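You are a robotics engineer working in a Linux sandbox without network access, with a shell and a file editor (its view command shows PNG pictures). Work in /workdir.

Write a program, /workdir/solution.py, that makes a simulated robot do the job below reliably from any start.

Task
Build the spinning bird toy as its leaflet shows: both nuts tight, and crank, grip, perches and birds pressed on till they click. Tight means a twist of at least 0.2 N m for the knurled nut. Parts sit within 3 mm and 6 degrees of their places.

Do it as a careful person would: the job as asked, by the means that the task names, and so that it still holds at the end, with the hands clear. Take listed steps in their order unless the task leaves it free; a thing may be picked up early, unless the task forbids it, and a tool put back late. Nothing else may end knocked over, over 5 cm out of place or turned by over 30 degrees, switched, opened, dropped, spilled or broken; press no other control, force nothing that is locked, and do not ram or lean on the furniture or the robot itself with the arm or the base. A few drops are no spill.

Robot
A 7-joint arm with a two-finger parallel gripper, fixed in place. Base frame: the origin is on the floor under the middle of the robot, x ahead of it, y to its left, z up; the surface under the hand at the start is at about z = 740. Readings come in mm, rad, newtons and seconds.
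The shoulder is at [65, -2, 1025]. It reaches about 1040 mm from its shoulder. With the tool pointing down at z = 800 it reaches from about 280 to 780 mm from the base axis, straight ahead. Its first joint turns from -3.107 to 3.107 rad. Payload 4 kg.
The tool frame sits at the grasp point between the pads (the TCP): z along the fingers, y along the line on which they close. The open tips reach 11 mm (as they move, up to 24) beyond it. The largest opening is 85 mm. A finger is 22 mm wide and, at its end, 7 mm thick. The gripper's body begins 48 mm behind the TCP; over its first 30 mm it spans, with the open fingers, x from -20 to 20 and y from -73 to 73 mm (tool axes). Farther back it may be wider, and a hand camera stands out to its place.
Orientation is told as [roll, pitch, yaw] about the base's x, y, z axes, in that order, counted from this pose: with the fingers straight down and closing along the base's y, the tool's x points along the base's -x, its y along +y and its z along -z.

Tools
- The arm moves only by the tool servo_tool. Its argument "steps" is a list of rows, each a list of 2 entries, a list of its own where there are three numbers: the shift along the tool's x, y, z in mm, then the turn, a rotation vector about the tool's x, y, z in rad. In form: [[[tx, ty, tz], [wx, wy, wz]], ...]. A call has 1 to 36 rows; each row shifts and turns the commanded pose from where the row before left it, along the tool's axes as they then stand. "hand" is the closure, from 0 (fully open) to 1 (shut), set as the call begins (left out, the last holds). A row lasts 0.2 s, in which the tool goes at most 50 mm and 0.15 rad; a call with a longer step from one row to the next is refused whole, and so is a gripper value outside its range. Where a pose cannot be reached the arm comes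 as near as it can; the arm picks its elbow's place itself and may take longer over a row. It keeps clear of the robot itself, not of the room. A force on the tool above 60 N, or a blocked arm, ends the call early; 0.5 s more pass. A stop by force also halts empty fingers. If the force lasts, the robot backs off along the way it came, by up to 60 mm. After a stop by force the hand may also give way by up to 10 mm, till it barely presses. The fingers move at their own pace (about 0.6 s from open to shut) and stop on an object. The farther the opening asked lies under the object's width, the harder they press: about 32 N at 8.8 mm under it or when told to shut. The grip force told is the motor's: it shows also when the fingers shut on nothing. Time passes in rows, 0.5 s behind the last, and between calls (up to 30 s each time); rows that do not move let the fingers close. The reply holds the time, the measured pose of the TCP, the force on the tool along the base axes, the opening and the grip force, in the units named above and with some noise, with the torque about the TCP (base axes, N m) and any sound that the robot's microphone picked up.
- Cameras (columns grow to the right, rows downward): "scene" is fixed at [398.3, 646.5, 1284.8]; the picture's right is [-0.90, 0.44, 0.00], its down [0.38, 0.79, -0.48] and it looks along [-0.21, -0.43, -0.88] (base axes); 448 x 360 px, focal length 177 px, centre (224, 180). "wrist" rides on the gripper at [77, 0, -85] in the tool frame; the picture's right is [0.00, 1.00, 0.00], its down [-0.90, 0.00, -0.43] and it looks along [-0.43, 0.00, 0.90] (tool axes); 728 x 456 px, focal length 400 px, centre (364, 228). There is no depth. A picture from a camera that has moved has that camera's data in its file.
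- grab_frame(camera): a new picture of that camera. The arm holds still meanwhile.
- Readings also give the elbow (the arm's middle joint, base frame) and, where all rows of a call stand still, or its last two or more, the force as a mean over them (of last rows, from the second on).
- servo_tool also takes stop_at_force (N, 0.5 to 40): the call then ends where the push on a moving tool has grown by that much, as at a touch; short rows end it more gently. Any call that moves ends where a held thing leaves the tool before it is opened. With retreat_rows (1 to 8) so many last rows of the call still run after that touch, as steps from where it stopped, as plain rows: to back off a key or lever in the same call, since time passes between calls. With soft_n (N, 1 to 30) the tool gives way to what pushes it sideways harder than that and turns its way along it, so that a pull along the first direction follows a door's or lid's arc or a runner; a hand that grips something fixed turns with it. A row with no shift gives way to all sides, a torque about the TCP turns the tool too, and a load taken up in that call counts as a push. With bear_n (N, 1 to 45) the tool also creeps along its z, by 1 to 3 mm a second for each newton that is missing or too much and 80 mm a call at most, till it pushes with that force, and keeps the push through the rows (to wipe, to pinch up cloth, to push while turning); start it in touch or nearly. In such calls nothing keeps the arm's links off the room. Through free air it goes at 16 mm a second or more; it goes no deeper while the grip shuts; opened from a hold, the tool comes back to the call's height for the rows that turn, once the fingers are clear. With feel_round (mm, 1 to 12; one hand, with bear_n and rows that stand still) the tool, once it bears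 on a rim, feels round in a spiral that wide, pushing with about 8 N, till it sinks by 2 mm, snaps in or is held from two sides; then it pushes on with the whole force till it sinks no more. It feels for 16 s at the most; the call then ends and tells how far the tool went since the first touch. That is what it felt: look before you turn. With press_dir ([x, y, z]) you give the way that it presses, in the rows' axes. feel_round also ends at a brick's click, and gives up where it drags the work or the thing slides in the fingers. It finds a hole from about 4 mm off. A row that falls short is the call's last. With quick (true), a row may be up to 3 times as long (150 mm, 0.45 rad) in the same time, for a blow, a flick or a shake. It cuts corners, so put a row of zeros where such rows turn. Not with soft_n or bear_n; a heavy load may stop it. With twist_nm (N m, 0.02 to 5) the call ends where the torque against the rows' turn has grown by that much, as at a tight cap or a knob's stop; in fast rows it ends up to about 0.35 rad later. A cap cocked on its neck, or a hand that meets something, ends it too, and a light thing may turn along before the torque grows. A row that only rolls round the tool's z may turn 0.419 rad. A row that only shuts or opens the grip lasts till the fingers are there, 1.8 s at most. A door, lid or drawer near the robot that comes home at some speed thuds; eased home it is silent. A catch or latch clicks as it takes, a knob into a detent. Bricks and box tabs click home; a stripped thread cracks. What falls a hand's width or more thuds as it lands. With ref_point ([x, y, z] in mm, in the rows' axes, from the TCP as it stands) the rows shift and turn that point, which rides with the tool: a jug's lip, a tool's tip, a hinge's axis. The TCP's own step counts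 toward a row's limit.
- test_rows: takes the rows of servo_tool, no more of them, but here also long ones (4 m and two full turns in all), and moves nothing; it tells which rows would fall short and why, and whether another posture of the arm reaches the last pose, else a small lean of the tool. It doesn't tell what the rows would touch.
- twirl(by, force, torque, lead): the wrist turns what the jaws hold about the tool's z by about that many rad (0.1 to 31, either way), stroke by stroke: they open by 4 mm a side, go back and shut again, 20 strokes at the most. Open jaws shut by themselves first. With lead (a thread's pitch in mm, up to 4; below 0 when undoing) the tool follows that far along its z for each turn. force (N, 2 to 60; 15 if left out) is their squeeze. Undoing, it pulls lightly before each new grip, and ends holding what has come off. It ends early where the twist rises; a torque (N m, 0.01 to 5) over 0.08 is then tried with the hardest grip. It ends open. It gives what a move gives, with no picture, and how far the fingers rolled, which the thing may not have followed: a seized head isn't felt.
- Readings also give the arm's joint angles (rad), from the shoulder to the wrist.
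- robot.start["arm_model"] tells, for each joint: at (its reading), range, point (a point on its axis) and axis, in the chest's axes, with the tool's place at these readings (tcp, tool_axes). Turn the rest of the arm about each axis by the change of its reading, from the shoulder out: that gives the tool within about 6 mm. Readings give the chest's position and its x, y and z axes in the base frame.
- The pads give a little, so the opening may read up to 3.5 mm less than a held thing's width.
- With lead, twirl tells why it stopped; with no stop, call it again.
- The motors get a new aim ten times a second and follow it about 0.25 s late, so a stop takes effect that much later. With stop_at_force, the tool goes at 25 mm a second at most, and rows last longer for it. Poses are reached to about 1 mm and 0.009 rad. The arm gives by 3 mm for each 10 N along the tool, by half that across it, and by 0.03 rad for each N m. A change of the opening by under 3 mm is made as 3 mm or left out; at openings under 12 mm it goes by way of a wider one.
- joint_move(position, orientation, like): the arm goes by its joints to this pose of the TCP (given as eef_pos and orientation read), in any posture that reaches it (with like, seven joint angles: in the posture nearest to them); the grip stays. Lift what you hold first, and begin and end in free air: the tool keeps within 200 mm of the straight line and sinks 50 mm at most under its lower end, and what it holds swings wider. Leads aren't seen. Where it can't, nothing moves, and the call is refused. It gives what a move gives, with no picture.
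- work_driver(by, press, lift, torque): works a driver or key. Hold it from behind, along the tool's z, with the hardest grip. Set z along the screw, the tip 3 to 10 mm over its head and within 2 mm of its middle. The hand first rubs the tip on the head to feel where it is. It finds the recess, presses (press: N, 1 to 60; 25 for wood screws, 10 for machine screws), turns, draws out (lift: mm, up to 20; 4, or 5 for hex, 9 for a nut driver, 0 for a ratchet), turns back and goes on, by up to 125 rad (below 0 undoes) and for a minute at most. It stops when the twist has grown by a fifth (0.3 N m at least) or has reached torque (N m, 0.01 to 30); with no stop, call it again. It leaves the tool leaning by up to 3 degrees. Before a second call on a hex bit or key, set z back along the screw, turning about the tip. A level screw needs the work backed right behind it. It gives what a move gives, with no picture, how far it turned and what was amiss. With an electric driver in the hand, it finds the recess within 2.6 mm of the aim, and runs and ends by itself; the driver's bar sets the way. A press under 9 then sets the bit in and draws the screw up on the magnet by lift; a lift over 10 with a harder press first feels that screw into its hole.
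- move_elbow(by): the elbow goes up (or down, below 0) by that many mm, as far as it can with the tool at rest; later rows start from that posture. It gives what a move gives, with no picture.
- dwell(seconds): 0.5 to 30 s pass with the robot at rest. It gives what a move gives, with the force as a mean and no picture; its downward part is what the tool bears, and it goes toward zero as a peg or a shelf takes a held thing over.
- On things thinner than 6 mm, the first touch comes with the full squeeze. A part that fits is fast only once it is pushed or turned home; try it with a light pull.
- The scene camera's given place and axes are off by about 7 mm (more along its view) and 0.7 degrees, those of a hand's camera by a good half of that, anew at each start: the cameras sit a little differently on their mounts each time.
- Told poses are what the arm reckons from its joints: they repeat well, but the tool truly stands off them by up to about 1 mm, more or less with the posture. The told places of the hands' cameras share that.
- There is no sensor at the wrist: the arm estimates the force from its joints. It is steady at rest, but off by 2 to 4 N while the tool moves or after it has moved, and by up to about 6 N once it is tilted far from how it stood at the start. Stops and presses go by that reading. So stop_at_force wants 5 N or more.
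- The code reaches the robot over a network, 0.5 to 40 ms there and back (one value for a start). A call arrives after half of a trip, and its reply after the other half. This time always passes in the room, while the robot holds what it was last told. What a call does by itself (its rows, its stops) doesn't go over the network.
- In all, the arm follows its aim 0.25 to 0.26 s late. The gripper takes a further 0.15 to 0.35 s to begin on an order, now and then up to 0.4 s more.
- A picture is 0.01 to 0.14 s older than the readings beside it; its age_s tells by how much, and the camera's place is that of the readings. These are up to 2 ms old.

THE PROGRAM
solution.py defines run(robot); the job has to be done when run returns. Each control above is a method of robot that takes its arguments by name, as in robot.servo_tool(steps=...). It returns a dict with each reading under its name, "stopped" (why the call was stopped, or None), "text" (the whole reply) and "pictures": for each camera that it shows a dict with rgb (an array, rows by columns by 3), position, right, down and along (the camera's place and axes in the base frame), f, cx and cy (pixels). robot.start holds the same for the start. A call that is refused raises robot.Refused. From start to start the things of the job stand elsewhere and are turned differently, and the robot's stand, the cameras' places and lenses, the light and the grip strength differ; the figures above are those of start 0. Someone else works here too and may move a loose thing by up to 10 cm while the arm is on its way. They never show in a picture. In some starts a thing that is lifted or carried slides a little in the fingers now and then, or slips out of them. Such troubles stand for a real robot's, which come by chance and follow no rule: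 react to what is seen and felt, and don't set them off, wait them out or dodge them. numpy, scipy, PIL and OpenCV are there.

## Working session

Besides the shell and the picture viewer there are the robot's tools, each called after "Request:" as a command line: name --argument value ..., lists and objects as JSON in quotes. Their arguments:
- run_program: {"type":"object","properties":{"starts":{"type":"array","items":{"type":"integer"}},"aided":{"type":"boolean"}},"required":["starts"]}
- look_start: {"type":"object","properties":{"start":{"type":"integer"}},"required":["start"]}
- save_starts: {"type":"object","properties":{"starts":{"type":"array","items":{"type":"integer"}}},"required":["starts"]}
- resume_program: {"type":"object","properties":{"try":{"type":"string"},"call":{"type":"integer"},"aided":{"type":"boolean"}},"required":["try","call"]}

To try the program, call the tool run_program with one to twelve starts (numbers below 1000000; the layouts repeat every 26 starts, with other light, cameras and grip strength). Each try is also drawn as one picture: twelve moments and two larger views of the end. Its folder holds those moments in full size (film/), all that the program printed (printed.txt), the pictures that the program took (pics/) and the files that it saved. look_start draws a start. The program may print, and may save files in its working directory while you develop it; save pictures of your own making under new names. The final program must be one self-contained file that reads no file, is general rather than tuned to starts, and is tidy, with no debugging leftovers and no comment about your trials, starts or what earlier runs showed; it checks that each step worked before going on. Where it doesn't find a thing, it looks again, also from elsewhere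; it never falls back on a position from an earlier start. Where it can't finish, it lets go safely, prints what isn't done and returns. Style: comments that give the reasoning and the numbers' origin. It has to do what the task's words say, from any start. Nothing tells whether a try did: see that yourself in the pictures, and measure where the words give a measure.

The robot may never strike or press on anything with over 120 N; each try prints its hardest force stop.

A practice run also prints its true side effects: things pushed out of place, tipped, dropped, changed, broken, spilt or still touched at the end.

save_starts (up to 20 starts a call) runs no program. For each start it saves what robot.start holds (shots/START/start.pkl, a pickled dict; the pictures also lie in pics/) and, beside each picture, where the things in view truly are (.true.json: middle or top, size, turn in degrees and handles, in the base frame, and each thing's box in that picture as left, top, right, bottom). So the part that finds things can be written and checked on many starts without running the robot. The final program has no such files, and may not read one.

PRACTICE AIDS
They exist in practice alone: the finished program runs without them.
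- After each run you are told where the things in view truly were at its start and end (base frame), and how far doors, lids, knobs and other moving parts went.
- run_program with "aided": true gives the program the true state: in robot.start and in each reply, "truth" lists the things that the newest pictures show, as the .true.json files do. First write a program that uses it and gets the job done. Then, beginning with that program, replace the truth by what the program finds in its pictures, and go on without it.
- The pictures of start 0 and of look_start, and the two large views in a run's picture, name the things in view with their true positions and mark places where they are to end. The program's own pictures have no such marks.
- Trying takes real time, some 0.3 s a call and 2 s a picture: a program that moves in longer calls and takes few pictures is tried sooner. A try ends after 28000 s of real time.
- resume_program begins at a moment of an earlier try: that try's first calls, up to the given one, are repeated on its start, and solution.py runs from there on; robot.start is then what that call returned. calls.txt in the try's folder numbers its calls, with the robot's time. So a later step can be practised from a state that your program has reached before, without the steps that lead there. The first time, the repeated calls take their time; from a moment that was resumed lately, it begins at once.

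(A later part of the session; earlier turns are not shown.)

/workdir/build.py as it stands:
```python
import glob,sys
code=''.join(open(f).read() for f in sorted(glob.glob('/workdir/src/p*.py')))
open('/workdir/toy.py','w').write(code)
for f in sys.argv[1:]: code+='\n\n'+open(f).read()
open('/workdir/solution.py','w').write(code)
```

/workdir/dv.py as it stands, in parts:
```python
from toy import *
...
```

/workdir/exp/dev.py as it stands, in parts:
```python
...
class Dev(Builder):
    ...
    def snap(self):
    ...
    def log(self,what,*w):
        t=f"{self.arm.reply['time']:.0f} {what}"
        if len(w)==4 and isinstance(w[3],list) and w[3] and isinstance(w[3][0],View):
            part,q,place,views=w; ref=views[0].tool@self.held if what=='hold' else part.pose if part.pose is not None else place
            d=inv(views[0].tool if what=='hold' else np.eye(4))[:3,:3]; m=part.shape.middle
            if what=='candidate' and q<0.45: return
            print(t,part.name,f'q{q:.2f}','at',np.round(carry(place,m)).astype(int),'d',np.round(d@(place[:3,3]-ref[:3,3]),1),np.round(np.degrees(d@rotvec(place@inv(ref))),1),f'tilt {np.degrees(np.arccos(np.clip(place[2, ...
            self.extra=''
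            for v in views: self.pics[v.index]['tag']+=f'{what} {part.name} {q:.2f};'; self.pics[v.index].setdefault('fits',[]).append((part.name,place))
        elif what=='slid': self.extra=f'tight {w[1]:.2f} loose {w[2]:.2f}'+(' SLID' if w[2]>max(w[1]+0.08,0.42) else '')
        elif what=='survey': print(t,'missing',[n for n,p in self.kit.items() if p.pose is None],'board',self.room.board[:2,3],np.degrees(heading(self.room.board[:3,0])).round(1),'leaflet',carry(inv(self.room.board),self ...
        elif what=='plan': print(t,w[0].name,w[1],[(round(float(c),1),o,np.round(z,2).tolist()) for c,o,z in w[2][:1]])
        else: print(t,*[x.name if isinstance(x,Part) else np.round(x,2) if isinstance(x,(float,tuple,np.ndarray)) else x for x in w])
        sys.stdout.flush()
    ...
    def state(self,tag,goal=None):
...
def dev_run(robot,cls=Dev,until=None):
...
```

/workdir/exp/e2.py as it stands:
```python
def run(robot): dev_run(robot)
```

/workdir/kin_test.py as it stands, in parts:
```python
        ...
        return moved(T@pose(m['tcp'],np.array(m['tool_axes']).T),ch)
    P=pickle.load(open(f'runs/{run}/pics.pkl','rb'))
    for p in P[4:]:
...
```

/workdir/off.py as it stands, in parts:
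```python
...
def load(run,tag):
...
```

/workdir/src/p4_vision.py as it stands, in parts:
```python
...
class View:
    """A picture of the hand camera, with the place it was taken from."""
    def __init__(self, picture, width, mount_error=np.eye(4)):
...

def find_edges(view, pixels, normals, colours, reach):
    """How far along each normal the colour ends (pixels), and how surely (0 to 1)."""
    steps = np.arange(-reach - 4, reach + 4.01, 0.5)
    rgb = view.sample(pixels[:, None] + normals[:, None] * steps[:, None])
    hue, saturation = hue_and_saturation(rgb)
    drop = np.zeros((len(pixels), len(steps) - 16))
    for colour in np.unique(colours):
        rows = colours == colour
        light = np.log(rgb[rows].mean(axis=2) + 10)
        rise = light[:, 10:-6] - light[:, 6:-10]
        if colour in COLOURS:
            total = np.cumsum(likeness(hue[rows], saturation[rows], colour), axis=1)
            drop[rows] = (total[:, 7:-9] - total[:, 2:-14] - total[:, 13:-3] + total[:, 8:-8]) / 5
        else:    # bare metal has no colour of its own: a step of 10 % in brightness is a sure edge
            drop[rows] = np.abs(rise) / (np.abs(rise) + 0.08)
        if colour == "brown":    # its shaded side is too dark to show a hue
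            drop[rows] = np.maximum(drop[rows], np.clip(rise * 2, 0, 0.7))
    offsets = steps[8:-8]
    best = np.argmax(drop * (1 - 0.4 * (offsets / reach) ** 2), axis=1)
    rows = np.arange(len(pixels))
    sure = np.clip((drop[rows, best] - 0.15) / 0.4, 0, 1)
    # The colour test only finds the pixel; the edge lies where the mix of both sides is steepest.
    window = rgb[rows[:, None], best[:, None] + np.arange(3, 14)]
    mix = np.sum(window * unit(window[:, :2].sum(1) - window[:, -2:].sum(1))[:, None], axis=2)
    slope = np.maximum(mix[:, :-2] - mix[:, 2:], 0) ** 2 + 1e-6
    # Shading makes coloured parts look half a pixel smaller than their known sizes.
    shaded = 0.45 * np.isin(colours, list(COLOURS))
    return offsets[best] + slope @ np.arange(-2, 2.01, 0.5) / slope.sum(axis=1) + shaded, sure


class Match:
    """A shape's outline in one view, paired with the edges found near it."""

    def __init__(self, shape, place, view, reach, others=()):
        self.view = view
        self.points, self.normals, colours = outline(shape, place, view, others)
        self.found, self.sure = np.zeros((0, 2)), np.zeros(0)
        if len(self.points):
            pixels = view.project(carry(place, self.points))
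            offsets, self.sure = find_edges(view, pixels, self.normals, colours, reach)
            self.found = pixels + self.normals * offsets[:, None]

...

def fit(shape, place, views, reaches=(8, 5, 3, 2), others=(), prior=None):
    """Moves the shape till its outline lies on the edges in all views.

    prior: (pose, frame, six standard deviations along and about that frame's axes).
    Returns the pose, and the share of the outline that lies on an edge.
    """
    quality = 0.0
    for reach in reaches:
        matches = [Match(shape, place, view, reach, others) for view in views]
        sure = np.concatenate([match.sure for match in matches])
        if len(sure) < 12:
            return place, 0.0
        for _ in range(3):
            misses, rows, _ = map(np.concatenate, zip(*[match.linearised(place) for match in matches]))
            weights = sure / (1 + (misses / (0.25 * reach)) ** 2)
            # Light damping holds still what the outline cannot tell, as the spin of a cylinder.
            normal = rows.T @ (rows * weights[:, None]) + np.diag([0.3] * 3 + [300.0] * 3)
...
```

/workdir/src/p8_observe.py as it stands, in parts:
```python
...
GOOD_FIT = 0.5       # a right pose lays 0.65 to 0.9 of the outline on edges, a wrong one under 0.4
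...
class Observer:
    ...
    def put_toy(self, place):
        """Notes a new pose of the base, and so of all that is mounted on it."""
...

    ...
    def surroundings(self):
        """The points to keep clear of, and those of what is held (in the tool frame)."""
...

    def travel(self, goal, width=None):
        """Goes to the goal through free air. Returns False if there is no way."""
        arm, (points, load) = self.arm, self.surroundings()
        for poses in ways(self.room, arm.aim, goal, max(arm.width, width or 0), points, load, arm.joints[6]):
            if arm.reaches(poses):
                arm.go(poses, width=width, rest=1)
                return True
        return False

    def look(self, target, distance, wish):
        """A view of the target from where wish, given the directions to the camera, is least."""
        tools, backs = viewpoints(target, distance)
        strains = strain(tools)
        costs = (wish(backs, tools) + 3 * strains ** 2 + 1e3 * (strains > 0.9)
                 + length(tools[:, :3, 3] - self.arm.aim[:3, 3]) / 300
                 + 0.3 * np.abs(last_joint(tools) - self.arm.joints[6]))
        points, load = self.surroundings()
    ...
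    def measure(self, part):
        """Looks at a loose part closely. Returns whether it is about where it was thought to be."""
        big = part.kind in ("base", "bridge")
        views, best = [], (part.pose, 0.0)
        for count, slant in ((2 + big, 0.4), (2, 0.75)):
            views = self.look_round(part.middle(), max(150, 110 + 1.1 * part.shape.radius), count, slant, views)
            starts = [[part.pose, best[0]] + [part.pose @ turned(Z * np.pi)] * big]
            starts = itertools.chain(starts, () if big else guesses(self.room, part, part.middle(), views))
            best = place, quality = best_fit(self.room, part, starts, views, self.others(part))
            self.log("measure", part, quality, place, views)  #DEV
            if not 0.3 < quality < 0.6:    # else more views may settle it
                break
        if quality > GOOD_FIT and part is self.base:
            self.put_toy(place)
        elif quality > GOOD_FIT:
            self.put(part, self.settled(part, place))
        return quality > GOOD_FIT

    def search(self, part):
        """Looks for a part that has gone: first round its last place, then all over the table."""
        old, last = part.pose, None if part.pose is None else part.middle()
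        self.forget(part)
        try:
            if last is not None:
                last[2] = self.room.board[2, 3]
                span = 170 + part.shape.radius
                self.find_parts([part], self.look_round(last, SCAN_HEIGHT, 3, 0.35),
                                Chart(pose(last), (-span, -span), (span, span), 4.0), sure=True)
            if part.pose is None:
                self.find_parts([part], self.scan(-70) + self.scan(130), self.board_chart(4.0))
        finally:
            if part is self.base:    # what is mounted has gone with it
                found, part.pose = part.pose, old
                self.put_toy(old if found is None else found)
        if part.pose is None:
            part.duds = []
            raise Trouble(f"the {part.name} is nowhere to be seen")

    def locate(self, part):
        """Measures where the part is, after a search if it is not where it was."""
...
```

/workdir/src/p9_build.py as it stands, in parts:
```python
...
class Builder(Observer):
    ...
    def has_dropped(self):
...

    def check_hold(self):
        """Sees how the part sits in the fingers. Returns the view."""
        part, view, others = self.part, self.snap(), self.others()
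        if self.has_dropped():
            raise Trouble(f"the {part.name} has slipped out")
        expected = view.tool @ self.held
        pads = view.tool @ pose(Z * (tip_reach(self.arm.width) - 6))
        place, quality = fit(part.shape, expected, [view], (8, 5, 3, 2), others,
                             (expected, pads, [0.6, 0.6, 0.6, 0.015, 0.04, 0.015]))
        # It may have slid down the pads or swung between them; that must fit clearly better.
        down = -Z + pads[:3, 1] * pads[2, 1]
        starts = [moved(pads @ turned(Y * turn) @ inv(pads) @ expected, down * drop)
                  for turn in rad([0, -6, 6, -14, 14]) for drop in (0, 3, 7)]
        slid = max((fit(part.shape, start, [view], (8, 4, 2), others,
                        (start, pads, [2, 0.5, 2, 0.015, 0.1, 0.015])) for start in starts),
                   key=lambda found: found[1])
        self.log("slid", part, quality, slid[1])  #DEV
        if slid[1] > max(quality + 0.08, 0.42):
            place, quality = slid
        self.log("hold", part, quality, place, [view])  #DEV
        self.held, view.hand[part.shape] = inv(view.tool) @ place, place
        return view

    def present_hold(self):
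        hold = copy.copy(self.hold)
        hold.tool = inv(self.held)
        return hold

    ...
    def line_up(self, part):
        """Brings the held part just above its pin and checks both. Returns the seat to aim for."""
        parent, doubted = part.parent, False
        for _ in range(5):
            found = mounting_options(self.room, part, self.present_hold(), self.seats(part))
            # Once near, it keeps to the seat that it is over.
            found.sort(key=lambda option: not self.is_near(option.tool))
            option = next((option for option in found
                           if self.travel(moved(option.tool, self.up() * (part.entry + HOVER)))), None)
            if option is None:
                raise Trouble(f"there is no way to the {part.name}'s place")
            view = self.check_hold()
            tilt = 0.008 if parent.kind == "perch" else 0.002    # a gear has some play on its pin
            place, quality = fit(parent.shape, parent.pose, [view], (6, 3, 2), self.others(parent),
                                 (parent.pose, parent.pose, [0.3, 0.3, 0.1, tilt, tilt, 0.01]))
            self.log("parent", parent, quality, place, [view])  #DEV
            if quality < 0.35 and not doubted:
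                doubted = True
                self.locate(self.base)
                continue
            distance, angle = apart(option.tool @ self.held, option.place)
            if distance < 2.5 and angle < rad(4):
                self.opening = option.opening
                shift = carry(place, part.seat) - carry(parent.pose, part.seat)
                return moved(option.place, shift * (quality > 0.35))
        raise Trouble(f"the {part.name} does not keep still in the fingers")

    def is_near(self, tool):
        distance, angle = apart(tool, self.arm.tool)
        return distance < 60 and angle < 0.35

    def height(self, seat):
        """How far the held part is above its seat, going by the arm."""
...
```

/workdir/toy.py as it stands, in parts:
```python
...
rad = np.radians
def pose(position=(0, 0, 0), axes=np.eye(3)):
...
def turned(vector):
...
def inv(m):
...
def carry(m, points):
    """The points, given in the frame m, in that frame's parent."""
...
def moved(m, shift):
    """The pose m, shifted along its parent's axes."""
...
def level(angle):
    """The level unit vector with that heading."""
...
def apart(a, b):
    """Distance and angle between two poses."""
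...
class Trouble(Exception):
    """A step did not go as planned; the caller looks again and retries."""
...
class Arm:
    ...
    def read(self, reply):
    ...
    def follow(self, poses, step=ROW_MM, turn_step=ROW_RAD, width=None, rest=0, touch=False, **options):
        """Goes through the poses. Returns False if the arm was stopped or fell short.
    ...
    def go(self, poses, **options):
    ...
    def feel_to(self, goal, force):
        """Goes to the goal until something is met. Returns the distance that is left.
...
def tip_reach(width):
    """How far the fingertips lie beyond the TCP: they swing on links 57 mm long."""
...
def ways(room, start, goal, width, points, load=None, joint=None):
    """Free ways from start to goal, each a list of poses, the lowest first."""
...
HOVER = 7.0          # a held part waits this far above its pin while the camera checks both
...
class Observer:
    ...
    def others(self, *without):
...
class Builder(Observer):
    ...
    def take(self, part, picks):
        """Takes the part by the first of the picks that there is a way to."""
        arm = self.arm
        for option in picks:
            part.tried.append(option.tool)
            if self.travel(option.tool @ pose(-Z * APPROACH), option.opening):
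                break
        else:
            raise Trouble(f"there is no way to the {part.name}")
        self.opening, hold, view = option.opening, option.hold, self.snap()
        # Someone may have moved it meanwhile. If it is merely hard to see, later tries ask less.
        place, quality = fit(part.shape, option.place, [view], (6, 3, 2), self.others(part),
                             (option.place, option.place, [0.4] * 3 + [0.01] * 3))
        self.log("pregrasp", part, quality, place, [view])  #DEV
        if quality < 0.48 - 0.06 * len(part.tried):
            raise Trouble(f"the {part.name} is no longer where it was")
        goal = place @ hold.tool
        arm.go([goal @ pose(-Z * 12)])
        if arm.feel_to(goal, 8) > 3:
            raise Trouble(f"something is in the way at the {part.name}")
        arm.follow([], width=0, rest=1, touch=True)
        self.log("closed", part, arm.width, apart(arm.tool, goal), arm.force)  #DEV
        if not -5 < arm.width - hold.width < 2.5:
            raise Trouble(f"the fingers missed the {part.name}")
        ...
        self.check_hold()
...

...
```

```bash
cd /workdir && cat ds.py | head -30 && python3 - <<'EOF'
import re
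s=open('/workdir/src/p4_vision.py').read()
s=s.replace('''def find_edges(view, pixels, normals, colours, reach):
    """How far along each normal the colour ends (pixels), and how surely (0 to 1)."""''','''def find_edges(view, pixels, normals, colours, reach, keen):
    """How far along each normal the colour ends (pixels), and how surely (0 to 1).

    keen: any step in the picture counts too, as shaded flanks lose their colour. That is only
    safe where the pose is all but known.
    """''')
s=s.replace('''    offsets = steps[8:-8]
''','''    if keen:
        change = np.abs(np.log((rgb[:, 10:-6] + 15) / (rgb[:, 6:-10] + 15))).max(axis=2)
        drop = np.maximum(drop, 0.8 * change / (change + 0.15))
    offsets = steps[8:-8]
''')
s=s.replace("def __init__(self, shape, place, view, reach, others=()):","def __init__(self, shape, place, view, reach, others=(), keen=False):")
s=s.replace("find_edges(view, pixels, self.normals, colours, reach)","find_edges(view, pixels, self.normals, colours, reach, keen)")
s=s.replace("def fit(shape, place, views, reaches=(8, 5, 3, 2), others=(), prior=None):","def fit(shape, place, views, reaches=(8, 5, 3, 2), others=(), prior=None, keen=False):")
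s=s.replace("matches = [Match(shape, place, view, reach, others) for view in views]","matches = [Match(shape, place, view, reach, others, keen and reach < 4) for view in views]")
open('/workdir/src/p4_vision.py','w').write(s)
EOF
python3 build.py exp/dev.py exp/e2.py
cat > t22.py <<'EOF'
from off import *
import sys,cv2
for run in sys.argv[1:]:
    P=pickle.load(open(f'runs/{run}/pics.pkl','rb'))['pics']; prev=None
    for i,p in enumerate(P):
        if 'pregrasp' in p['tag']: prev=None
        if not p['tag'].startswith('hold'): continue
        name,place=p['fits'][0]; b=load(run,name.replace(' ','_')); part=b.kit[name]; b.part=part
        q=dict(p); q['rgb']=cv2.imdecode(p['rgb'],1); v=View(q,p['width'],p['m'])
        if prev is not None:
            exp=v.tool@prev; v.hand[part.shape]=exp; others=b.others(); pads=v.tool@pose(Z*(tip_reach(p['width'])-6))
            out=[]
            for keen,re in ((False,(8,5,3,2)),(True,(3,2))):
                pl,qu=fit(part.shape,exp,[v],re,others,(exp,pads,[0.6,0.6,0.6,0.015,0.04,0.015]),keen)
                down=-Z+pads[:3,1]*pads[2,1]
                starts=[moved(pads@turned(Y*t)@inv(pads)@exp,down*d) for t in rad([0,-6,6,-14,14]) for d in (0,3,7)]
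                sl=max((fit(part.shape,s,[v],(8,4,2),others,(s,pads,[2,0.5,2,0.015,0.1,0.015]),keen) for s in starts),key=lambda f:f[1])
                f=lambda pl:'%.1f/%.1f'%(apart(pl,exp)[0],np.degrees(apart(pl,exp)[1]))
                out.append(f'{qu:.2f} {f(pl)} | {sl[1]:.2f} {f(sl[0])}')
                if not keen: old=(qu,sl[1])
            if old[0]<0.6 or old[1]>old[0]+0.05 or sl[1]>qu+0.04 or qu<0.6: print(run[-3:],i,name,'   '.join(out))
        if prev is None or float(p['tag'].split(';')[0].split()[-1])>0.55: prev=inv(v.tool)@place
EOF
python3 t22.py 016_start104 016_start118 016_start116 016_start128
```

```text
import pickle,glob,cv2,numpy as np
from sheet import sheet,lab
def load(run):
    f=glob.glob(f'/workdir/runs/*{run}/pics.pkl')[-1] if not run.endswith('.pkl') else run
    d=pickle.load(open(f,'rb'))
    for p in d['pics']: p['rgb']=cv2.imdecode(p['rgb'],1)
    return d
SETS=['009_start100']+[f'010_start{s}' for s in (104,106,112,118,121,123,128,116)]
104 50 blue gear 0.53 0.1/0.2 | 0.54 0.6/0.2   0.90 0.1/0.1 | 0.90 0.5/0.2
104 90 grip 0.88 0.1/0.1 | 0.95 1.3/5.3   0.88 0.1/0.1 | 0.95 1.3/5.3
104 91 grip 0.83 0.2/0.8 | 0.94 1.0/5.9   0.81 0.2/0.7 | 0.96 1.0/5.8
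104 106 blue perch 0.57 0.1/0.1 | 0.62 1.3/5.2   0.88 0.1/0.1 | 0.91 1.1/4.8
104 154 red bird 0.69 0.3/0.3 | 0.76 2.5/1.5   0.75 0.3/0.4 | 0.81 2.4/1.5
118 42 yellow gear 0.60 0.1/0.1 | 0.60 0.1/0.6   0.91 0.1/0.0 | 0.90 0.2/0.5
118 43 yellow gear 0.24 1.8/2.3 | 0.22 3.6/8.2   0.23 0.3/0.8 | 0.44 1.2/4.1
118 51 blue gear 0.36 1.9/3.5 | 0.51 2.5/13.8   0.89 0.1/0.2 | 0.86 0.3/0.8
118 52 blue gear 0.36 1.7/3.8 | 0.56 2.7/13.8   0.88 0.1/0.2 | 0.81 0.3/0.9
118 83 second nut 0.82 0.3/0.1 | 0.88 1.9/0.3   0.82 0.3/0.1 | 0.88 1.9/0.3
118 102 crank 0.78 0.7/2.5 | 0.83 1.4/4.1   0.76 0.5/1.7 | 0.83 1.4/4.1
118 110 grip 0.76 0.3/0.1 | 0.79 0.8/1.1   0.71 0.2/0.1 | 0.80 0.8/1.1
118 118 blue perch 0.76 0.1/0.1 | 0.82 0.4/2.6   0.80 0.0/0.1 | 0.83 1.5/4.6
118 119 blue perch 0.56 0.2/0.5 | 0.61 2.2/3.0   0.83 0.2/0.3 | 0.87 0.6/5.4
118 123 blue perch 0.48 0.1/0.8 | 0.63 2.4/2.8   0.87 0.2/0.4 | 0.84 0.8/1.0
116 42 yellow gear 0.58 0.3/0.7 | 0.58 0.4/0.3   0.89 0.3/0.6 | 0.89 0.4/0.4
116 50 blue gear 0.58 0.1/0.2 | 0.59 0.1/0.3   0.89 0.0/0.2 | 0.88 0.2/0.7
116 82 crank 0.59 0.3/0.5 | 0.61 0.8/0.6   0.66 0.3/0.4 | 0.67 0.8/0.6
116 83 crank 0.68 0.3/0.3 | 0.74 3.7/14.8   0.83 0.3/0.4 | 0.85 1.6/5.5
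116 90 grip 0.80 0.5/0.5 | 0.86 1.7/6.6   0.83 0.4/0.4 | 0.91 1.7/6.6
116 91 grip 0.89 0.4/0.4 | 0.95 1.4/6.4   0.90 0.4/0.4 | 0.96 1.4/6.4
116 97 grip 0.56 0.2/0.6 | 0.57 1.1/4.2   0.81 0.2/0.9 | 0.78 0.3/1.2
116 122 blue perch 0.51 0.1/0.2 | 0.49 0.2/0.3   0.76 0.1/0.1 | 0.81 0.4/0.4
116 123 blue perch 0.50 0.7/1.6 | 0.74 3.3/6.7   0.78 0.1/0.4 | 0.86 7.2/6.0
116 127 blue perch 0.57 0.5/2.3 | 0.93 4.5/5.6   0.20 0.2/0.8 | 0.93 4.5/5.6
116 129 blue perch 0.80 0.0/0.0 | 0.95 6.4/13.0   0.67 0.3/0.6 | 0.95 6.4/13.0
116 135 blue perch 0.12 0.1/0.0 | 0.43 7.9/8.2   0.27 0.1/0.1 | 0.58 7.8/8.1
116 136 blue perch 0.20 0.2/0.0 | 0.45 7.4/15.0   0.25 0.2/0.0 | 0.55 7.9/8.5
116 140 blue perch 0.14 0.2/0.0 | 0.33 8.0/8.1   0.24 0.1/0.2 | 0.53 7.9/6.7
116 141 blue perch 0.12 0.1/0.0 | 0.33 8.0/8.2   0.30 0.3/0.6 | 0.49 7.8/7.9
116 142 blue perch 0.12 0.3/0.0 | 0.16 4.9/13.9   0.21 0.3/0.3 | 0.29 4.3/16.1
116 148 blue perch 0.47 0.1/0.4 | 0.65 5.9/4.4   0.78 0.2/0.6 | 0.89 5.9/4.6
116 185 blue bird 0.48 0.2/0.2 | 0.51 0.9/0.2   0.66 0.4/0.3 | 0.68 1.1/0.3
116 186 blue bird 0.45 0.2/0.4 | 0.47 0.8/0.4   0.68 0.4/0.5 | 0.70 0.9/0.6
116 218 yellow bird 0.36 0.5/1.7 | 0.47 3.0/1.0   0.41 0.3/1.0 | 0.53 3.4/1.8
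116 219 yellow bird 0.41 0.6/1.9 | 0.49 5.1/3.1   0.44 0.4/1.2 | 0.57 5.4/3.6
128 50 blue gear 0.60 0.3/0.9 | 0.60 0.5/2.9   0.87 0.3/1.2 | 0.87 0.5/2.0
128 78 red perch 0.83 0.2/0.3 | 0.88 0.6/0.8   0.87 0.3/0.4 | 0.91 0.6/0.8
128 100 second nut 0.84 0.3/0.8 | 0.92 2.4/0.2   0.84 0.3/0.8 | 0.92 2.4/0.2
128 113 crank 0.78 0.8/3.5 | 0.84 0.7/4.6   0.70 0.1/0.1 | 0.87 0.7/4.6
128 115 crank 0.74 0.4/0.9 | 0.75 1.1/0.8   0.85 0.5/0.8 | 0.93 0.8/5.5
128 128 grip 0.81 0.1/0.1 | 0.85 3.4/5.6   0.82 0.1/0.1 | 0.88 3.4/5.7
128 129 grip 0.74 0.1/0.3 | 0.79 0.8/4.8   0.74 0.1/0.2 | 0.78 0.7/4.8
128 136 blue perch 0.78 0.4/0.8 | 0.83 4.3/5.4   0.84 0.4/0.8 | 0.89 4.2/5.3
128 137 blue perch 0.60 0.5/0.2 | 0.61 1.1/0.2   0.66 0.4/0.2 | 0.73 1.1/0.4
128 141 blue perch 0.28 1.1/0.6 | 0.56 2.6/6.9   0.74 0.7/0.4 | 0.88 1.8/2.2
128 142 blue perch 0.45 0.1/0.2 | 0.63 3.9/12.7   0.83 0.1/0.4 | 0.89 0.8/1.4
128 143 blue perch 0.44 0.7/1.2 | 0.51 1.0/1.0   0.50 0.4/0.7 | 0.83 1.3/3.7
128 144 blue perch 0.00 0.0/0.0 | 0.03 4.8/14.5   0.00 0.0/0.0 | 0.39 2.4/0.9
128 148 blue perch 0.00 0.0/0.0 | 0.30 4.0/14.6   0.00 0.0/0.0 | 0.51 4.0/14.8
128 149 blue perch 0.00 0.0/0.0 | 0.02 2.2/6.2   0.00 0.0/0.0 | 0.37 5.8/14.1
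128 153 blue perch 0.03 0.1/0.1 | 0.22 4.8/14.4   0.07 0.0/0.0 | 0.22 7.0/13.9
128 154 blue perch 0.68 0.1/0.0 | 0.78 2.0/11.7   0.67 0.2/0.2 | 0.83 2.1/11.8
128 178 blue bird 0.55 0.1/0.5 | 0.56 0.1/0.5   0.71 0.1/0.4 | 0.71 0.3/0.5
128 179 blue bird 0.44 0.8/2.8 | 0.47 0.9/4.6   0.45 0.7/0.7 | 0.62 1.2/3.1
128 192 yellow bird 0.53 1.5/2.7 | 0.56 1.5/2.9   0.44 0.9/1.7 | 0.59 1.5/2.9
128 193 yellow bird 0.59 1.4/2.5 | 0.61 1.6/3.2   0.48 0.8/1.7 | 0.63 1.6/3.1
128 206 red bird 0.56 0.2/0.3 | 0.56 0.3/0.5   0.62 0.2/0.2 | 0.62 0.3/0.3
128 207 red bird 0.56 0.2/0.4 | 0.56 0.9/2.1   0.60 0.1/0.2 | 0.60 0.4/0.3
```

```bash
cd /workdir && cat pv.py | head -30; sed -n '/CHECKPOINT yellow gear/,/CHECKPOINT blue gear/p' runs/016_start118/log.txt | cut -c1-170; python3 pv.py 016_start118 41,42,43 150 2 3
```

```text
# python3 pv.py RUN idx,idx [half zoom cols] : pictures of a dev run with fits overlaid
from dv import *
import sys
kit=make_kit(); d=load(sys.argv[1]); a=sys.argv[3:]+[None]*3
half=int(a[0] or 0); zoom=float(a[1] or 1); ims=[]
for i in map(int,sys.argv[2].split(',')):
    p=d['pics'][i]; v=View(p,p['width'],p['m']); items=[(kit[n].shape,pl) for n,pl in p.get('fits',[])]
    c=carry(items[0][1],items[0][0].middle) if items else carry(v.tool,[0,0,20])
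    if 'F' in sys.argv: items=items+list(v.hand.items()); v.blocked=lambda r,*a:np.zeros(len(r),bool)
    ims.append(draw(v,items,c if half else None,half,int(zoom),f"{i} {p['tag']}"))
sheet(ims,'v/s.png',int(a[2] or 2))
CHECKPOINT yellow gear 146.7 cpu 39
152 measure yellow gear q0.77 at [419 405 768] d [ 0.7 -0.5 -0.8] [-0.  -0.3  0.1] tilt 0.3 pics [37, 38] 
152 plan yellow gear 5 [(0.6, 36.7, [-0.0, 0.0, -1.0])]
157 pregrasp yellow gear q0.82 at [418 405 769] d [-0.6  0.1  0.1] [  0.   -0.1 -60. ] tilt 0.1 pics [39] 
161 closed yellow gear 17.6 [0.6 0. ] [ 0.8  0.2 -0.2]
161 hold yellow gear q0.83 at [419 405 769] d [0.2 0.1 0.3] [ 0.2 -0.4  0.2] tilt 0.5 pics [40] tight 0.83 loose 0.83
162 hold yellow gear q0.87 at [419 405 795] d [ 0. -0.  0.] [ 0.1 -0.1  0. ] tilt 0.6 pics [41] tight 0.87 loose 0.87
166 hold yellow gear q0.60 at [620 285 815] d [ 0.1  0.  -0. ] [0.  0.1 0. ] tilt 0.3 pics [42] tight 0.60 loose 0.60
166 parent base q0.89 at [597 302 778] d [0.2 0.2 0.1] [-0.1 -0.  -0. ] tilt 0.2 pics [42] 
170 down pos [-0.1  0.2 14.8] F [-0.5 -0.9 -0.1] w 17.6 stopped in row 3: the force on the tool changed by as much a []
173 wriggle pos [ 0.1 -0.2 15.3] F [-0.2 -0.8 -2.4] w 17.6 stopped in row 3: the force on the tool changed by as much a []
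175 wriggle pos [ 0.1  0.2 16.7] F [ 0.3  0.3 -0.4] w 17.6 stopped in row 3: the force on the tool changed by as much a []
178 wriggle pos [ 0.1 -0.1 16.1] F [-0.5 -0.3  1.2] w 17.6 stopped in row 3: the force on the tool changed by as much a []
182 wriggle pos [-0.  -0.1 16.4] F [-0.5 -0.1  0.5] w 17.6 stopped in row 3: the force on the tool changed by as much a []
185 wriggle pos [-0.  -0.1 16.3] F [0.8 0.3 0.7] w 17.6 stopped in row 3: the force on the tool changed by as much a []
190 wriggle pos [0.2 0.6 4.2] F [-0.2 -0.5  0.6] w 17.6 stopped in row 3: the force on the tool changed by as much a []
193 hold yellow gear q0.24 at [619 284 815] d [-0.1  1.7 -0.1] [-1.1  0.6  1.9] tilt 1.1 pics [43] tight 0.24 loose 0.22
193 parent base q0.89 at [597 301 778] d [ 0.1 -0.4  0.1] [-0.1 -0.  -0.2] tilt 0.2 pics [43] 
200 down pos [ 0.2 -1.4  1.4] F [-1.  -3.9  4.6] w 17.6  []
208 inspect yellow gear q0.52 at [619 285 791] d [-0.   0.1 -0.3] [-0.   0.1 -5.1] tilt 0.2 pics [44, 45] 
CHECKPOINT blue gear 208.8 cpu 46
```

View /workdir/v/s.png

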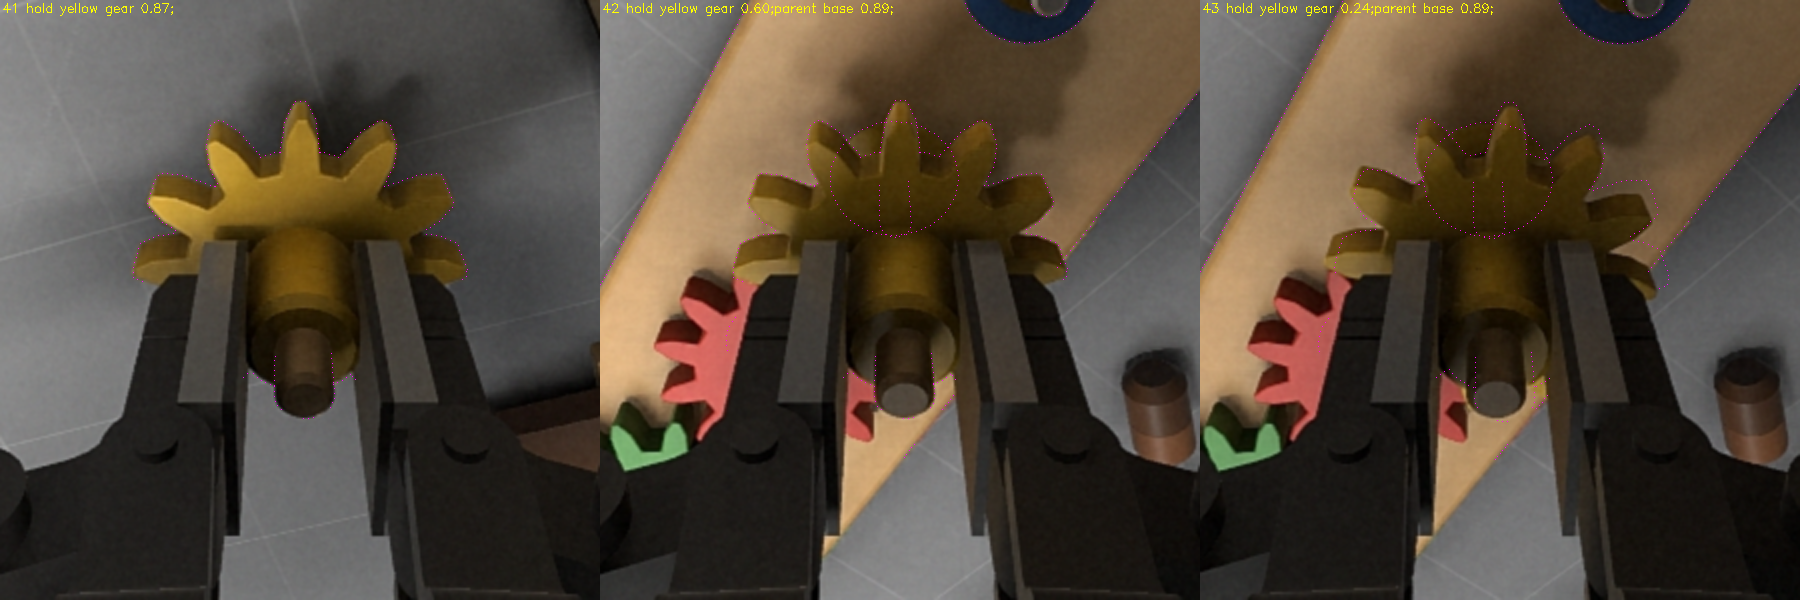

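```bash
cd /workdir && python3 - <<'EOF'
def sub(f,a,b,n=1):
    s=open(f).read(); assert s.count(a)>=1,(f,a); open(f,'w').write(s.replace(a,b)) 
f='/workdir/src/p8_observe.py'
sub(f,'''        arm, (points, load) = self.arm, self.surroundings()
        for poses in ways(self.room, arm.aim, goal, max(arm.width, width or 0), points, load, arm.joints[6]):
            if arm.reaches(poses):
                arm.go(poses, width=width, rest=1)
                return True
        return False
''','''        arm, (points, load) = self.arm, self.surroundings()
        widths = [arm.width] if width is None else sorted([arm.width, width], reverse=True)
        for on_the_way in widths:    # where room is short, the fingers are at their narrower opening
            for poses in ways(self.room, arm.aim, goal, on_the_way, points, load, arm.joints[6]):
                if arm.reaches(poses):
                    if on_the_way < arm.width:
                        arm.go([], width=width)
                    late = on_the_way < (width or 0)
                    arm.go(poses, width=None if late else width, rest=1)
                    if late:
                        arm.go([], width=width)
                    return True
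        return False
''')
sub(f,'''            starts = [[part.pose, best[0]] + [part.pose @ turned(Z * np.pi)] * big]
''','''            starts = [[part.pose, best[0]] + [part.pose @ turned(Z * np.pi)] * (part.kind == "bridge")]
''')
sub(f,'''                found, part.pose = part.pose, old
                self.put_toy(old if found is None else found)
''','''                found, part.pose = old if part.pose is None else part.pose, old
                # The gears hide the rings that tell its ends apart; a push does not turn it round.
                self.put_toy(found @ turned(Z * np.pi * (found[:3, 0] @ old[:3, 0] < 0)))
''')
f='/workdir/src/p9_build.py'
s=open(f).read()
a=s.index("    def check_hold(self):"); b=s.index("    def present_hold(self):")
s=s[:a]+'''    def check_hold(self):
        """Sees how the part sits in the fingers. Returns the view and how well the part fits it."""
        part, view, others = self.part, self.snap(), self.others()
        if self.has_dropped():
            raise Trouble(f"the {part.name} has slipped out")
        expected = view.tool @ self.held
        pads = view.tool @ pose(Z * (tip_reach(self.arm.width) - 6))
        place, quality = max((fit(part.shape, expected, [view], reaches, others,
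                                  (expected, pads, [0.6, 0.6, 0.6, 0.015, 0.04, 0.015]), keen=True)
                              for reaches in ((3, 2), (8, 5, 3, 2))), key=lambda found: found[1])
        # It may have slid along the pads or swung between them; that must fit clearly better.
        if quality < 0.8:
            down, spin = -Z + pads[:3, 1] * pads[2, 1], 0.1 if part.kind == "gear" else 0.02
            starts = [moved(pads @ turned(Y * turn) @ inv(pads) @ expected, down * drop)
                      for turn in rad([0, -7, 7, -15, 15, -25, 25]) for drop in (-5, 0, 4, 9)]
            slid = max((fit(part.shape, start, [view], (11, 6, 3, 2), others,
                            (start, pads, [2, 1.2, 2, 0.02, 0.1, spin]), keen=True) for start in starts),
                       key=lambda found: found[1])
            self.log("slid", part, quality, slid[1])  #DEV
            if slid[1] > max(quality + 0.14, GOOD_FIT):
                place, quality = slid
        self.log("hold", part, quality, place, [view])  #DEV
        if quality > 0.35:
            self.held, view.hand[part.shape] = inv(view.tool) @ place, place
        return view, quality

'''+s[b:]
s=s.replace('''            view = self.check_hold()
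            tilt = 0.008 if parent.kind == "perch" else 0.002    # a gear has some play on its pin
            place, quality = fit(parent.shape, parent.pose, [view], (6, 3, 2), self.others(parent),
                                 (parent.pose, parent.pose, [0.3, 0.3, 0.1, tilt, tilt, 0.01]))
            self.log("parent", parent, quality, place, [view])  #DEV
            if quality < 0.35 and not doubted:
                doubted = True
                self.locate(self.base)
                continue
            distance, angle = apart(option.tool @ self.held, option.place)
            if distance < 2.5 and angle < rad(4):
                self.opening = option.opening
                shift = carry(place, part.seat) - carry(parent.pose, part.seat)
                return moved(option.place, shift * (quality > 0.35))
''','''            view, quality = self.check_hold()
            if quality < 0.35:
                raise Trouble(f"the {part.name} cannot be made out in the fingers")
            shift = self.pin_shift(part, view)
            if shift is None and not doubted:
                doubted = True
                self.locate(self.base)
                continue
            distance, angle = apart(option.tool @ self.held, option.place)
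            if distance < 2.5 and angle < rad(4):
                self.opening = option.opening
                return option.place if shift is None else moved(option.place, shift)
''').replace("        parent, doubted = part.parent, False\n","        doubted = False\n")
s=s.replace('''    def is_near(self, tool):''','''    def pin_shift(self, part, view):
        """How far the part's pin stands from where it was thought to be; None if that is not seen."""
        for carrier in dict.fromkeys([part.parent, self.base]):
            tilt = 0.008 if carrier.kind == "perch" else 0.002    # a gear has some play on its pin
            spin = 0.002 if carrier is self.base else 0.02
            place, quality = fit(carrier.shape, carrier.pose, [view], (6, 3, 2), self.others(carrier),
                                 (carrier.pose, carrier.pose, [0.3, 0.3, 0.1, tilt, tilt, spin]))
            self.log("parent", carrier, quality, place, [view])  #DEV
            if quality > 0.45:
                pin = carry(part.parent.pose, part.seat)
                return carry(place @ inv(carrier.pose), pin) - pin
        return None

    def is_near(self, tool):''')
open(f,'w').write(s)
sub('/workdir/exp/dev.py',"w[2]>max(w[1]+0.08,0.42)","w[2]>max(w[1]+0.14,0.5)")
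EOF
cat > exp/e3.py <<'EOF'
class T(Dev):
    def slide_on(self,part):
        arm=self.arm
        if part.name in ('green gear','red gear','crank','grip'):
          for k,(r,a) in enumerate([(1.3,0),(1.8,100),(2.6,200),(3.2,300)] if part.kind=='gear' else [(2.6,30),(3.5,200)]):
            seat,up=self.line_up(part),self.up(); tool=moved(seat,level(rad(a))*r)@inv(self.held); true=seat@inv(self.held)
            arm.go([moved(tool,up*(part.entry+2))],rest=1); arm.feel_to(moved(tool,up*(part.entry-5)),7); self.state(f'touch {r}',true)
            h=self.height(seat)
            if h>part.entry-4:
                d=(arm.aim[:3,:3].T@-up).tolist()
                arm.follow([],rest=3,bear_n=8,feel_round=4,press_dir=d); self.state('feel',true)
            if part.kind=='gear' or self.height(seat)>3: arm.go([moved(true,up*self.height(seat)),moved(true,up*(part.entry+HOVER))],step=5,rest=1)
            else: return seat
        return super().slide_on(part)
def run(robot): dev_run(robot,T,until='yellow gear' if robot.start['time']<200 else 'blue perch')
EOF
python3 build.py exp/dev.py exp/e3.py; grep -nE " (84\.7|703\.2)" runs/016_start116/calls.txt | cut -c1-150;  grep -E "CHECKPOINT (green|crank)" runs/016_start118/log.txt; head -3 runs/016_start116/calls.txt | cut -c1-200
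```

```text
65:65 84.7 s servo_tool
284:284 703.2 s servo_tool
CHECKPOINT green gear 78.8 cpu 27
CHECKPOINT crank 780.6 cpu 73
1 10.5 s joint_move
2 10.5 s test_rows
3 11.4 s servo_tool
```

Request:
resume_program --try "016_start116" --call 65

```text
start 116: the program ran to its end; ended at 232 s after 118 calls; force stops 0; side effects: none; picture: runs/017_start116/film.png
truly, at the start (base frame, mm): toy base middle [571.0, -221.0, 776.0], turned 41.0 degrees; green gear middle [353.0, 62.0, 768.0], turned -57.0 degrees; red gear middle [356.0, -66.0, 768.0], turned -34.0 degrees; yellow gear middle [556.0, 137.0, 768.0], turned -4.0 degrees; blue gear middle [517.0, -21.0, 768.0], turned 25.0 degrees; gear bridge middle [384.0, -275.0, 761.0], turned -90.0 degrees; knurled nut middle [610.0, 35.0, 757.0], turned 16.0 degrees; knurled nut middle [619.0, 98.0, 757.0], turned 32.0 degrees; green crank middle [314.0, -202.0, 758.0], turned 72.0 degrees; red perch middle [580.0, -484.0, 805.0], turned -90.0 degrees; yellow perch middle [505.0, -485.0, 787.0], turned -90.0 degrees; yellow bird middle [644.0, -404.0, 751.0], turned -53.0 degrees; blue perch middle [458.0, -372.0, 757.0], turned -121.0 degrees; blue bird middle [305.0, -517.0, 759.0], turned 30.0 degrees; grey work board middle [469.0, -275.0, 751.0], turned -90.0 degrees; bird toy leaflet middle [847.0, -333.0, 873.0], turned -88.0 degrees
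truly, at the end (base frame, mm): toy base middle [571.0, -221.0, 776.0], turned 41.0 degrees; green gear middle [513.0, -273.0, 790.0], turned -116.0 degrees; red gear middle [556.0, -235.0, 789.0], turned 26.0 degrees; yellow gear middle [556.0, 137.0, 768.0], turned -4.0 degrees; blue gear middle [517.0, -21.0, 768.0], turned 25.0 degrees; gear bridge middle [384.0, -275.0, 761.0], turned -90.0 degrees; knurled nut middle [610.0, 35.0, 757.0], turned 16.0 degrees; knurled nut middle [619.0, 98.0, 757.0], turned 32.0 degrees; green crank middle [314.0, -202.0, 758.0], turned 73.0 degrees; red perch middle [580.0, -484.0, 805.0], turned -90.0 degrees; yellow perch middle [505.0, -485.0, 787.0], turned -90.0 degrees; blue bird middle [305.0, -517.0, 759.0], turned 30.0 degrees; grey work board middle [469.0, -275.0, 751.0], turned -90.0 degrees; bird toy leaflet middle [847.0, -333.0, 873.0], turned -88.0 degrees
done
```

```bash
cd /workdir && cut -c1-260 runs/017_start116/log.txt | grep -vE "measure|plan|pregrasp|closed"
```

```text
restored green gear 84.7 84.7 0.0
CHECKPOINT green gear 87.8 cpu 3
105 hold green gear q0.88 at [352  62 768] d [-1.1  0.1 -0.3] [-0.  -0.1 -0.1] tilt 0.1 pics [3] 
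106 hold green gear q0.90 at [352  62 794] d [-0.   0.   0.1] [0.  0.3 0. ] tilt 0.2 pics [4] 
110 hold green gear q0.88 at [ 513 -274  814] d [-0.1 -0.   0.1] [-0.  -0.1 -0. ] tilt 1.5 pics [5] 
110 parent base q0.83 at [ 571 -221  776] d [-0.   0.3  0. ] [ 0.2 -0.1  0.1] tilt 1.2 pics [5] 
114 touch 1.3 pos [ 0.4  0.  11.7] F [-3.  -0.5  0.7] w 17.6  []
116 hold green gear q0.89 at [ 513 -273  814] d [-0.1  0.   0. ] [-0.  -0.2  0.1] tilt 1.3 pics [6] 
116 parent base q0.83 at [ 571 -221  776] d [-0.2  0.3 -0. ] [ 0.2 -0.1  0. ] tilt 1.2 pics [6] 
119 touch 1.8 pos [-0.3  0.7 11.6] F [-0.7 -1.3 -0.1] w 17.6  []
122 hold green gear q0.88 at [ 513 -274  814] d [-0.  -0.   0.1] [0.  0.1 0. ] tilt 1.4 pics [7] 
122 parent base q0.81 at [ 571 -222  776] d [-0.4  0.  -0.1] [ 0.1 -0.1  0. ] tilt 1.2 pics [7] 
125 touch 2.6 pos [-2.1 -0.4 16.2] F [-0.3 -1.1 -0.5] w 17.6 stopped in row 2: the force on the tool changed by as much a []
129 feel pos [-0.5 -0.4 -0.9] F [0.9 0.7 0.3] w 17.6 stopped in row 3: it sank and bears again, or is held from t ['the tool went since the first touch: [1.6, 0.3, -17.0]']
133 hold green gear q0.88 at [ 514 -272  815] d [-0.1  0.  -0.1] [ 0.  -0.3  0. ] tilt 1.6 pics [8] 
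133 parent base q0.81 at [ 571 -222  776] d [-0.3  0.2 -0.1] [ 0.2 -0.1  0. ] tilt 1.2 pics [8] 
136 touch 3.2 pos [ 3.  -2.7 15.8] F [-1.2  0.8  5.8] w 17.6  []
144 feel pos [-0.8  1.7 -0.9] F [-0.6 -0.5  0.5] w 17.6 stopped in row 3: it sank and bears again, or is held from t ['the tool went since the first touch: [-3.9, 4.4, -16.8]']
147 hold green gear q0.88 at [ 513 -273  815] d [ 0.  -0.  -0.1] [0.  0.2 0.2] tilt 1.2 pics [9] 
147 parent base q0.83 at [ 571 -222  776] d [ 0.1  0.  -0.1] [ 0.2 -0.1  0.1] tilt 1.2 pics [9] 
150 down pos [-0.1  0.2 -0.9] F [-0.4 -0.1  1.8] w 17.6  []
157 inspect green gear q0.64 at [ 513 -273  790] d [-0.2 -0.3 -0.2] [ 0.1 -0.   0.1] tilt 1.3 pics [10, 11] 
CHECKPOINT red gear 158.4 cpu 10
174 hold red gear q0.88 at [357 -65 768] d [-0.6  0.1  0.2] [-0.  -1.1  0.2] tilt 0.9 pics [15] 
176 hold red gear q0.90 at [357 -65 794] d [-0.1 -0.   0.1] [ 0.1 -0.1 -0. ] tilt 0.9 pics [16] 
179 hold red gear q0.86 at [ 556 -236  813] d [-0.1  0.   0.1] [ 0.1 -0.2  0. ] tilt 1.5 pics [17] 
179 parent base q0.87 at [ 571 -222  776] d [-0.1 -0.   0. ] [0.  0.  0.1] tilt 1.3 pics [17] 
181 touch 1.3 pos [ 1.1 -0.5 15.5] F [-1.6 -0.5  5. ] w 18.1  []
185 feel pos [-0.   0.6 -0.5] F [ 0.5 -1.3 -0.2] w 18.1 stopped in row 3: it sank and bears again, or is held from t ['the tool went since the first touch: [-1.1, 0.9, -15.8]']
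188 hold red gear q0.87 at [ 556 -235  813] d [-0.3 -0.   0.1] [ 0.2 -0.7 -0.1] tilt 2.2 pics [18] 
188 parent base q0.87 at [ 571 -222  776] d [0.2 0.  0. ] [ 0.  -0.   0.1] tilt 1.3 pics [18] 
190 touch 1.8 pos [-0.2  0.3 14.7] F [-1.5 -1.2  6.9] w 18.1  []
193 feel pos [-0.6  0.4 -0.7] F [0.6 0.4 1. ] w 18.1 stopped in row 3: it sank and bears again, or is held from t ['the tool went since the first touch: [-0.6, 0.0, -15.4]']
197 hold red gear q0.86 at [ 556 -235  813] d [-0.2  0.   0. ] [ 0.1 -0.4  0. ] tilt 1.6 pics [19] 
197 parent base q0.86 at [ 571 -222  776] d [0.1 0.1 0. ] [0.  0.  0.1] tilt 1.3 pics [19] 
199 touch 2.6 pos [-1.  -0.  12.3] F [ 1.7 -0.7  1.4] w 18.1  []
202 hold red gear q0.87 at [ 556 -235  813] d [-0.  -0.   0.1] [0.  0.1 0. ] tilt 1.1 pics [20] 
202 parent base q0.87 at [ 571 -222  776] d [-0.   0.2  0. ] [ 0.  -0.   0.1] tilt 1.3 pics [20] 
206 touch 3.2 pos [ 2.  -3.  16.1] F [ 0.8 -1.9  1.7] w 18.1 stopped in row 2: the force on the tool changed by as much a []
214 feel pos [-0.4  0.6 -0.8] F [ 0.6 -2.1  0.5] w 18.1 stopped in row 3: it sank and bears again, or is held from t ['the tool went since the first touch: [-2.6, 3.6, -17.2]']
217 hold red gear q0.86 at [ 556 -235  814] d [-0.2  0.  -0.2] [-0.2 -0.4  0.2] tilt 1.8 pics [21] 
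217 parent base q0.86 at [ 571 -222  776] d [0.1 0.  0. ] [0.  0.  0.1] tilt 1.3 pics [21] 
220 down pos [-0.1  0.  -1. ] F [ 0.4 -0.1  1.3] w 18.1  []
229 inspect red gear q0.68 at [ 555 -236  789] d [-0.  -0.1 -0. ] [ 0.  -0.   0.1] tilt 1.3 pics [22, 23] 
CHECKPOINT yellow gear 230.1 cpu 18
END done 231.9
```

Request:
resume_program --try "016_start116" --call 284

```text
start 116: the program ran to its end; ended at 858 s after 99 calls; force stops 0; side effects: none; picture: runs/018_start116/film.png
truly, at the start (base frame, mm): toy base middle [571.0, -221.0, 776.0], turned 41.0 degrees; green gear middle [353.0, 62.0, 768.0], turned -57.0 degrees; red gear middle [356.0, -66.0, 768.0], turned -34.0 degrees; yellow gear middle [556.0, 137.0, 768.0], turned -4.0 degrees; blue gear middle [517.0, -21.0, 768.0], turned 25.0 degrees; gear bridge middle [384.0, -275.0, 761.0], turned -90.0 degrees; knurled nut middle [610.0, 35.0, 757.0], turned 16.0 degrees; knurled nut middle [619.0, 98.0, 757.0], turned 32.0 degrees; green crank middle [314.0, -202.0, 758.0], turned 72.0 degrees; red perch middle [580.0, -484.0, 805.0], turned -90.0 degrees; yellow perch middle [505.0, -485.0, 787.0], turned -90.0 degrees; yellow bird middle [644.0, -404.0, 751.0], turned -53.0 degrees; blue perch middle [458.0, -372.0, 757.0], turned -121.0 degrees; blue bird middle [305.0, -517.0, 759.0], turned 30.0 degrees; grey work board middle [469.0, -275.0, 751.0], turned -90.0 degrees; bird toy leaflet middle [847.0, -333.0, 873.0], turned -88.0 degrees
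truly, at the end (base frame, mm): toy base middle [571.0, -222.0, 776.0], turned 41.0 degrees; green gear middle [513.0, -273.0, 790.0], turned -118.0 degrees; red gear middle [556.0, -236.0, 789.0], turned 28.0 degrees; blue gear middle [629.0, -171.0, 788.0], turned 53.0 degrees; gear bridge middle [572.0, -222.0, 787.0], turned 41.0 degrees; knurled nut middle [477.0, -304.0, 801.0], turned -95.0 degrees; green crank middle [511.0, -261.0, 814.0], turned 101.0 degrees; crank grip middle [509.0, -246.0, 832.0], turned 104.0 degrees; red perch middle [580.0, -484.0, 805.0], turned -90.0 degrees; yellow perch middle [505.0, -485.0, 787.0], turned -90.0 degrees; blue bird middle [305.0, -518.0, 759.0], turned 31.0 degrees; grey work board middle [469.0, -275.0, 751.0], turned -90.0 degrees; bird toy leaflet middle [847.0, -333.0, 873.0], turned -88.0 degrees
done
```

```bash
cd /workdir; cut -c1-260 runs/018_start116/log.txt | grep -vE "measure|plan|pregrasp|closed"
```

```text
restored crank 703.2 703.2 0.0
CHECKPOINT crank 706.5 cpu 4
746 hold crank q0.70 at [ 313 -203  758] d [-0.2  0.2  0.1] [-0.2  1.  -0.1] tilt 89.2 pics [3] tight 0.70 loose 0.71
747 hold crank q0.67 at [ 313 -203  784] d [-0.2 -0.1  0.1] [-0.3  0.1  0.3] tilt 89.0 pics [4] tight 0.67 loose 0.67
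753 hold crank q0.86 at [ 511 -260  831] d [-0.3  0.3 -0.1] [-0.2 -0.1  0.3] tilt 1.4 pics [5] 
753 parent green gear q0.74 at [ 513 -273  790] d [ 0.2  0.  -0. ] [-0.  -0.  -0.9] tilt 1.3 pics [5] 
756 touch 2.6 pos [2.1 1.1 8.9] F [-1.4  2.3  2.1] w 44.1 stopped in row 2: the force on the tool changed by as much a []
760 feel pos [-0.2  0.8 -0.1] F [-0.5  0.7  2.1] w 44.1 stopped in row 3: it sank and bears again, or is held from t ['the tool went since the first touch: [-2.1, -0.4, -8.6]']
762 press pos [-0.2  0.1 -0.5] F [-0.8 -0.1  5.8] w 44.1  []
762 press pos [-0.1  0.4 -0.6] F [-2.   0.  11.7] w 44.1  []
763 press pos [ 0.1  0.2 -0.8] F [-3.7  0.4 15.9] w 44.1  []
764 press pos [-0.4  0.  -1.9] F [-3.4  0.  19. ] w 44.1  ['heard: snap']
773 inspect crank q0.72 at [ 511 -261  814] d [-0.2 -0.6 -0.2] [ 0.1 -0.   0.4] tilt 1.3 pics [6, 7] 
CHECKPOINT grip 774.2 cpu 30
796 hold grip q0.83 at [ 293 -281  748] d [-0.1  0.4  3.2] [ -0.2 -24.1   0.6] tilt 89.7 pics [11] tight 0.58 loose 0.83 SLID
797 hold grip q0.90 at [ 293 -279  771] d [ 0.3  0.1 -0.2] [-0.2  0.8  0.1] tilt 89.2 pics [12] 
803 hold grip q0.93 at [547  63 778] d [ 0.2  0.  -0.2] [-0.1  0.6  0.1] tilt 89.6 pics [13] 
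823 hold grip q0.85 at [543  66 758] d [ 0.1 -0.   0.1] [-0.  -0.9  0. ] tilt 89.1 pics [17] 
824 hold grip q0.88 at [544  67 784] d [ 0.  -0.1  0.1] [ 0.  -0.3  0. ] tilt 88.8 pics [18] 
830 hold grip q0.84 at [ 509 -245  849] d [-0.2  0.5 -0. ] [-0.1 -0.7 -0. ] tilt 1.8 pics [19] 
830 parent crank q0.79 at [ 511 -260  814] d [-0.3 -0.1  0.1] [ 0.  -0.   0.3] tilt 1.3 pics [19] 
833 touch 2.6 pos [ 2.7  2.1 10.3] F [-0.1  0.1  0.2] w 16.0 stopped in row 2: the force on the tool changed by as much a []
841 feel pos [-0.3  0.4  1. ] F [ 1.1 -0.1 -0.4] w 16.0 stopped in row 3: it sank and bears again, or is held from t ['the tool went since the first touch: [-2.8, -2.3, -9.1]']
842 press pos [ 0.3  1.  -0.9] F [0.5 1.  3.1] w 16.0  []
843 press pos [ 0.7  1.1 -1.2] F [0.4 2.8 7. ] w 16.0  []
844 press pos [ 0.3  0.8 -1.7] F [ 0.4  4.4 11. ] w 16.0  []
845 press pos [ 0.6  0.7 -1.9] F [-0.3  6.6 15.2] w 16.0  []
846 press pos [ 0.1  0.8 -2.2] F [ 0.5  6.6 18.9] w 16.0  []
847 press pos [ 0.9  1.1 -3.3] F [ 0.2  8.  21.5] w 16.0  ['heard: snap']
856 inspect grip q0.82 at [ 508 -246  832] d [ 0.5 -0.6  0.6] [-0.1  0.  -3. ] tilt 1.3 pics [20, 21] 
CHECKPOINT blue perch 856.6 cpu 46
END done 858.1
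```

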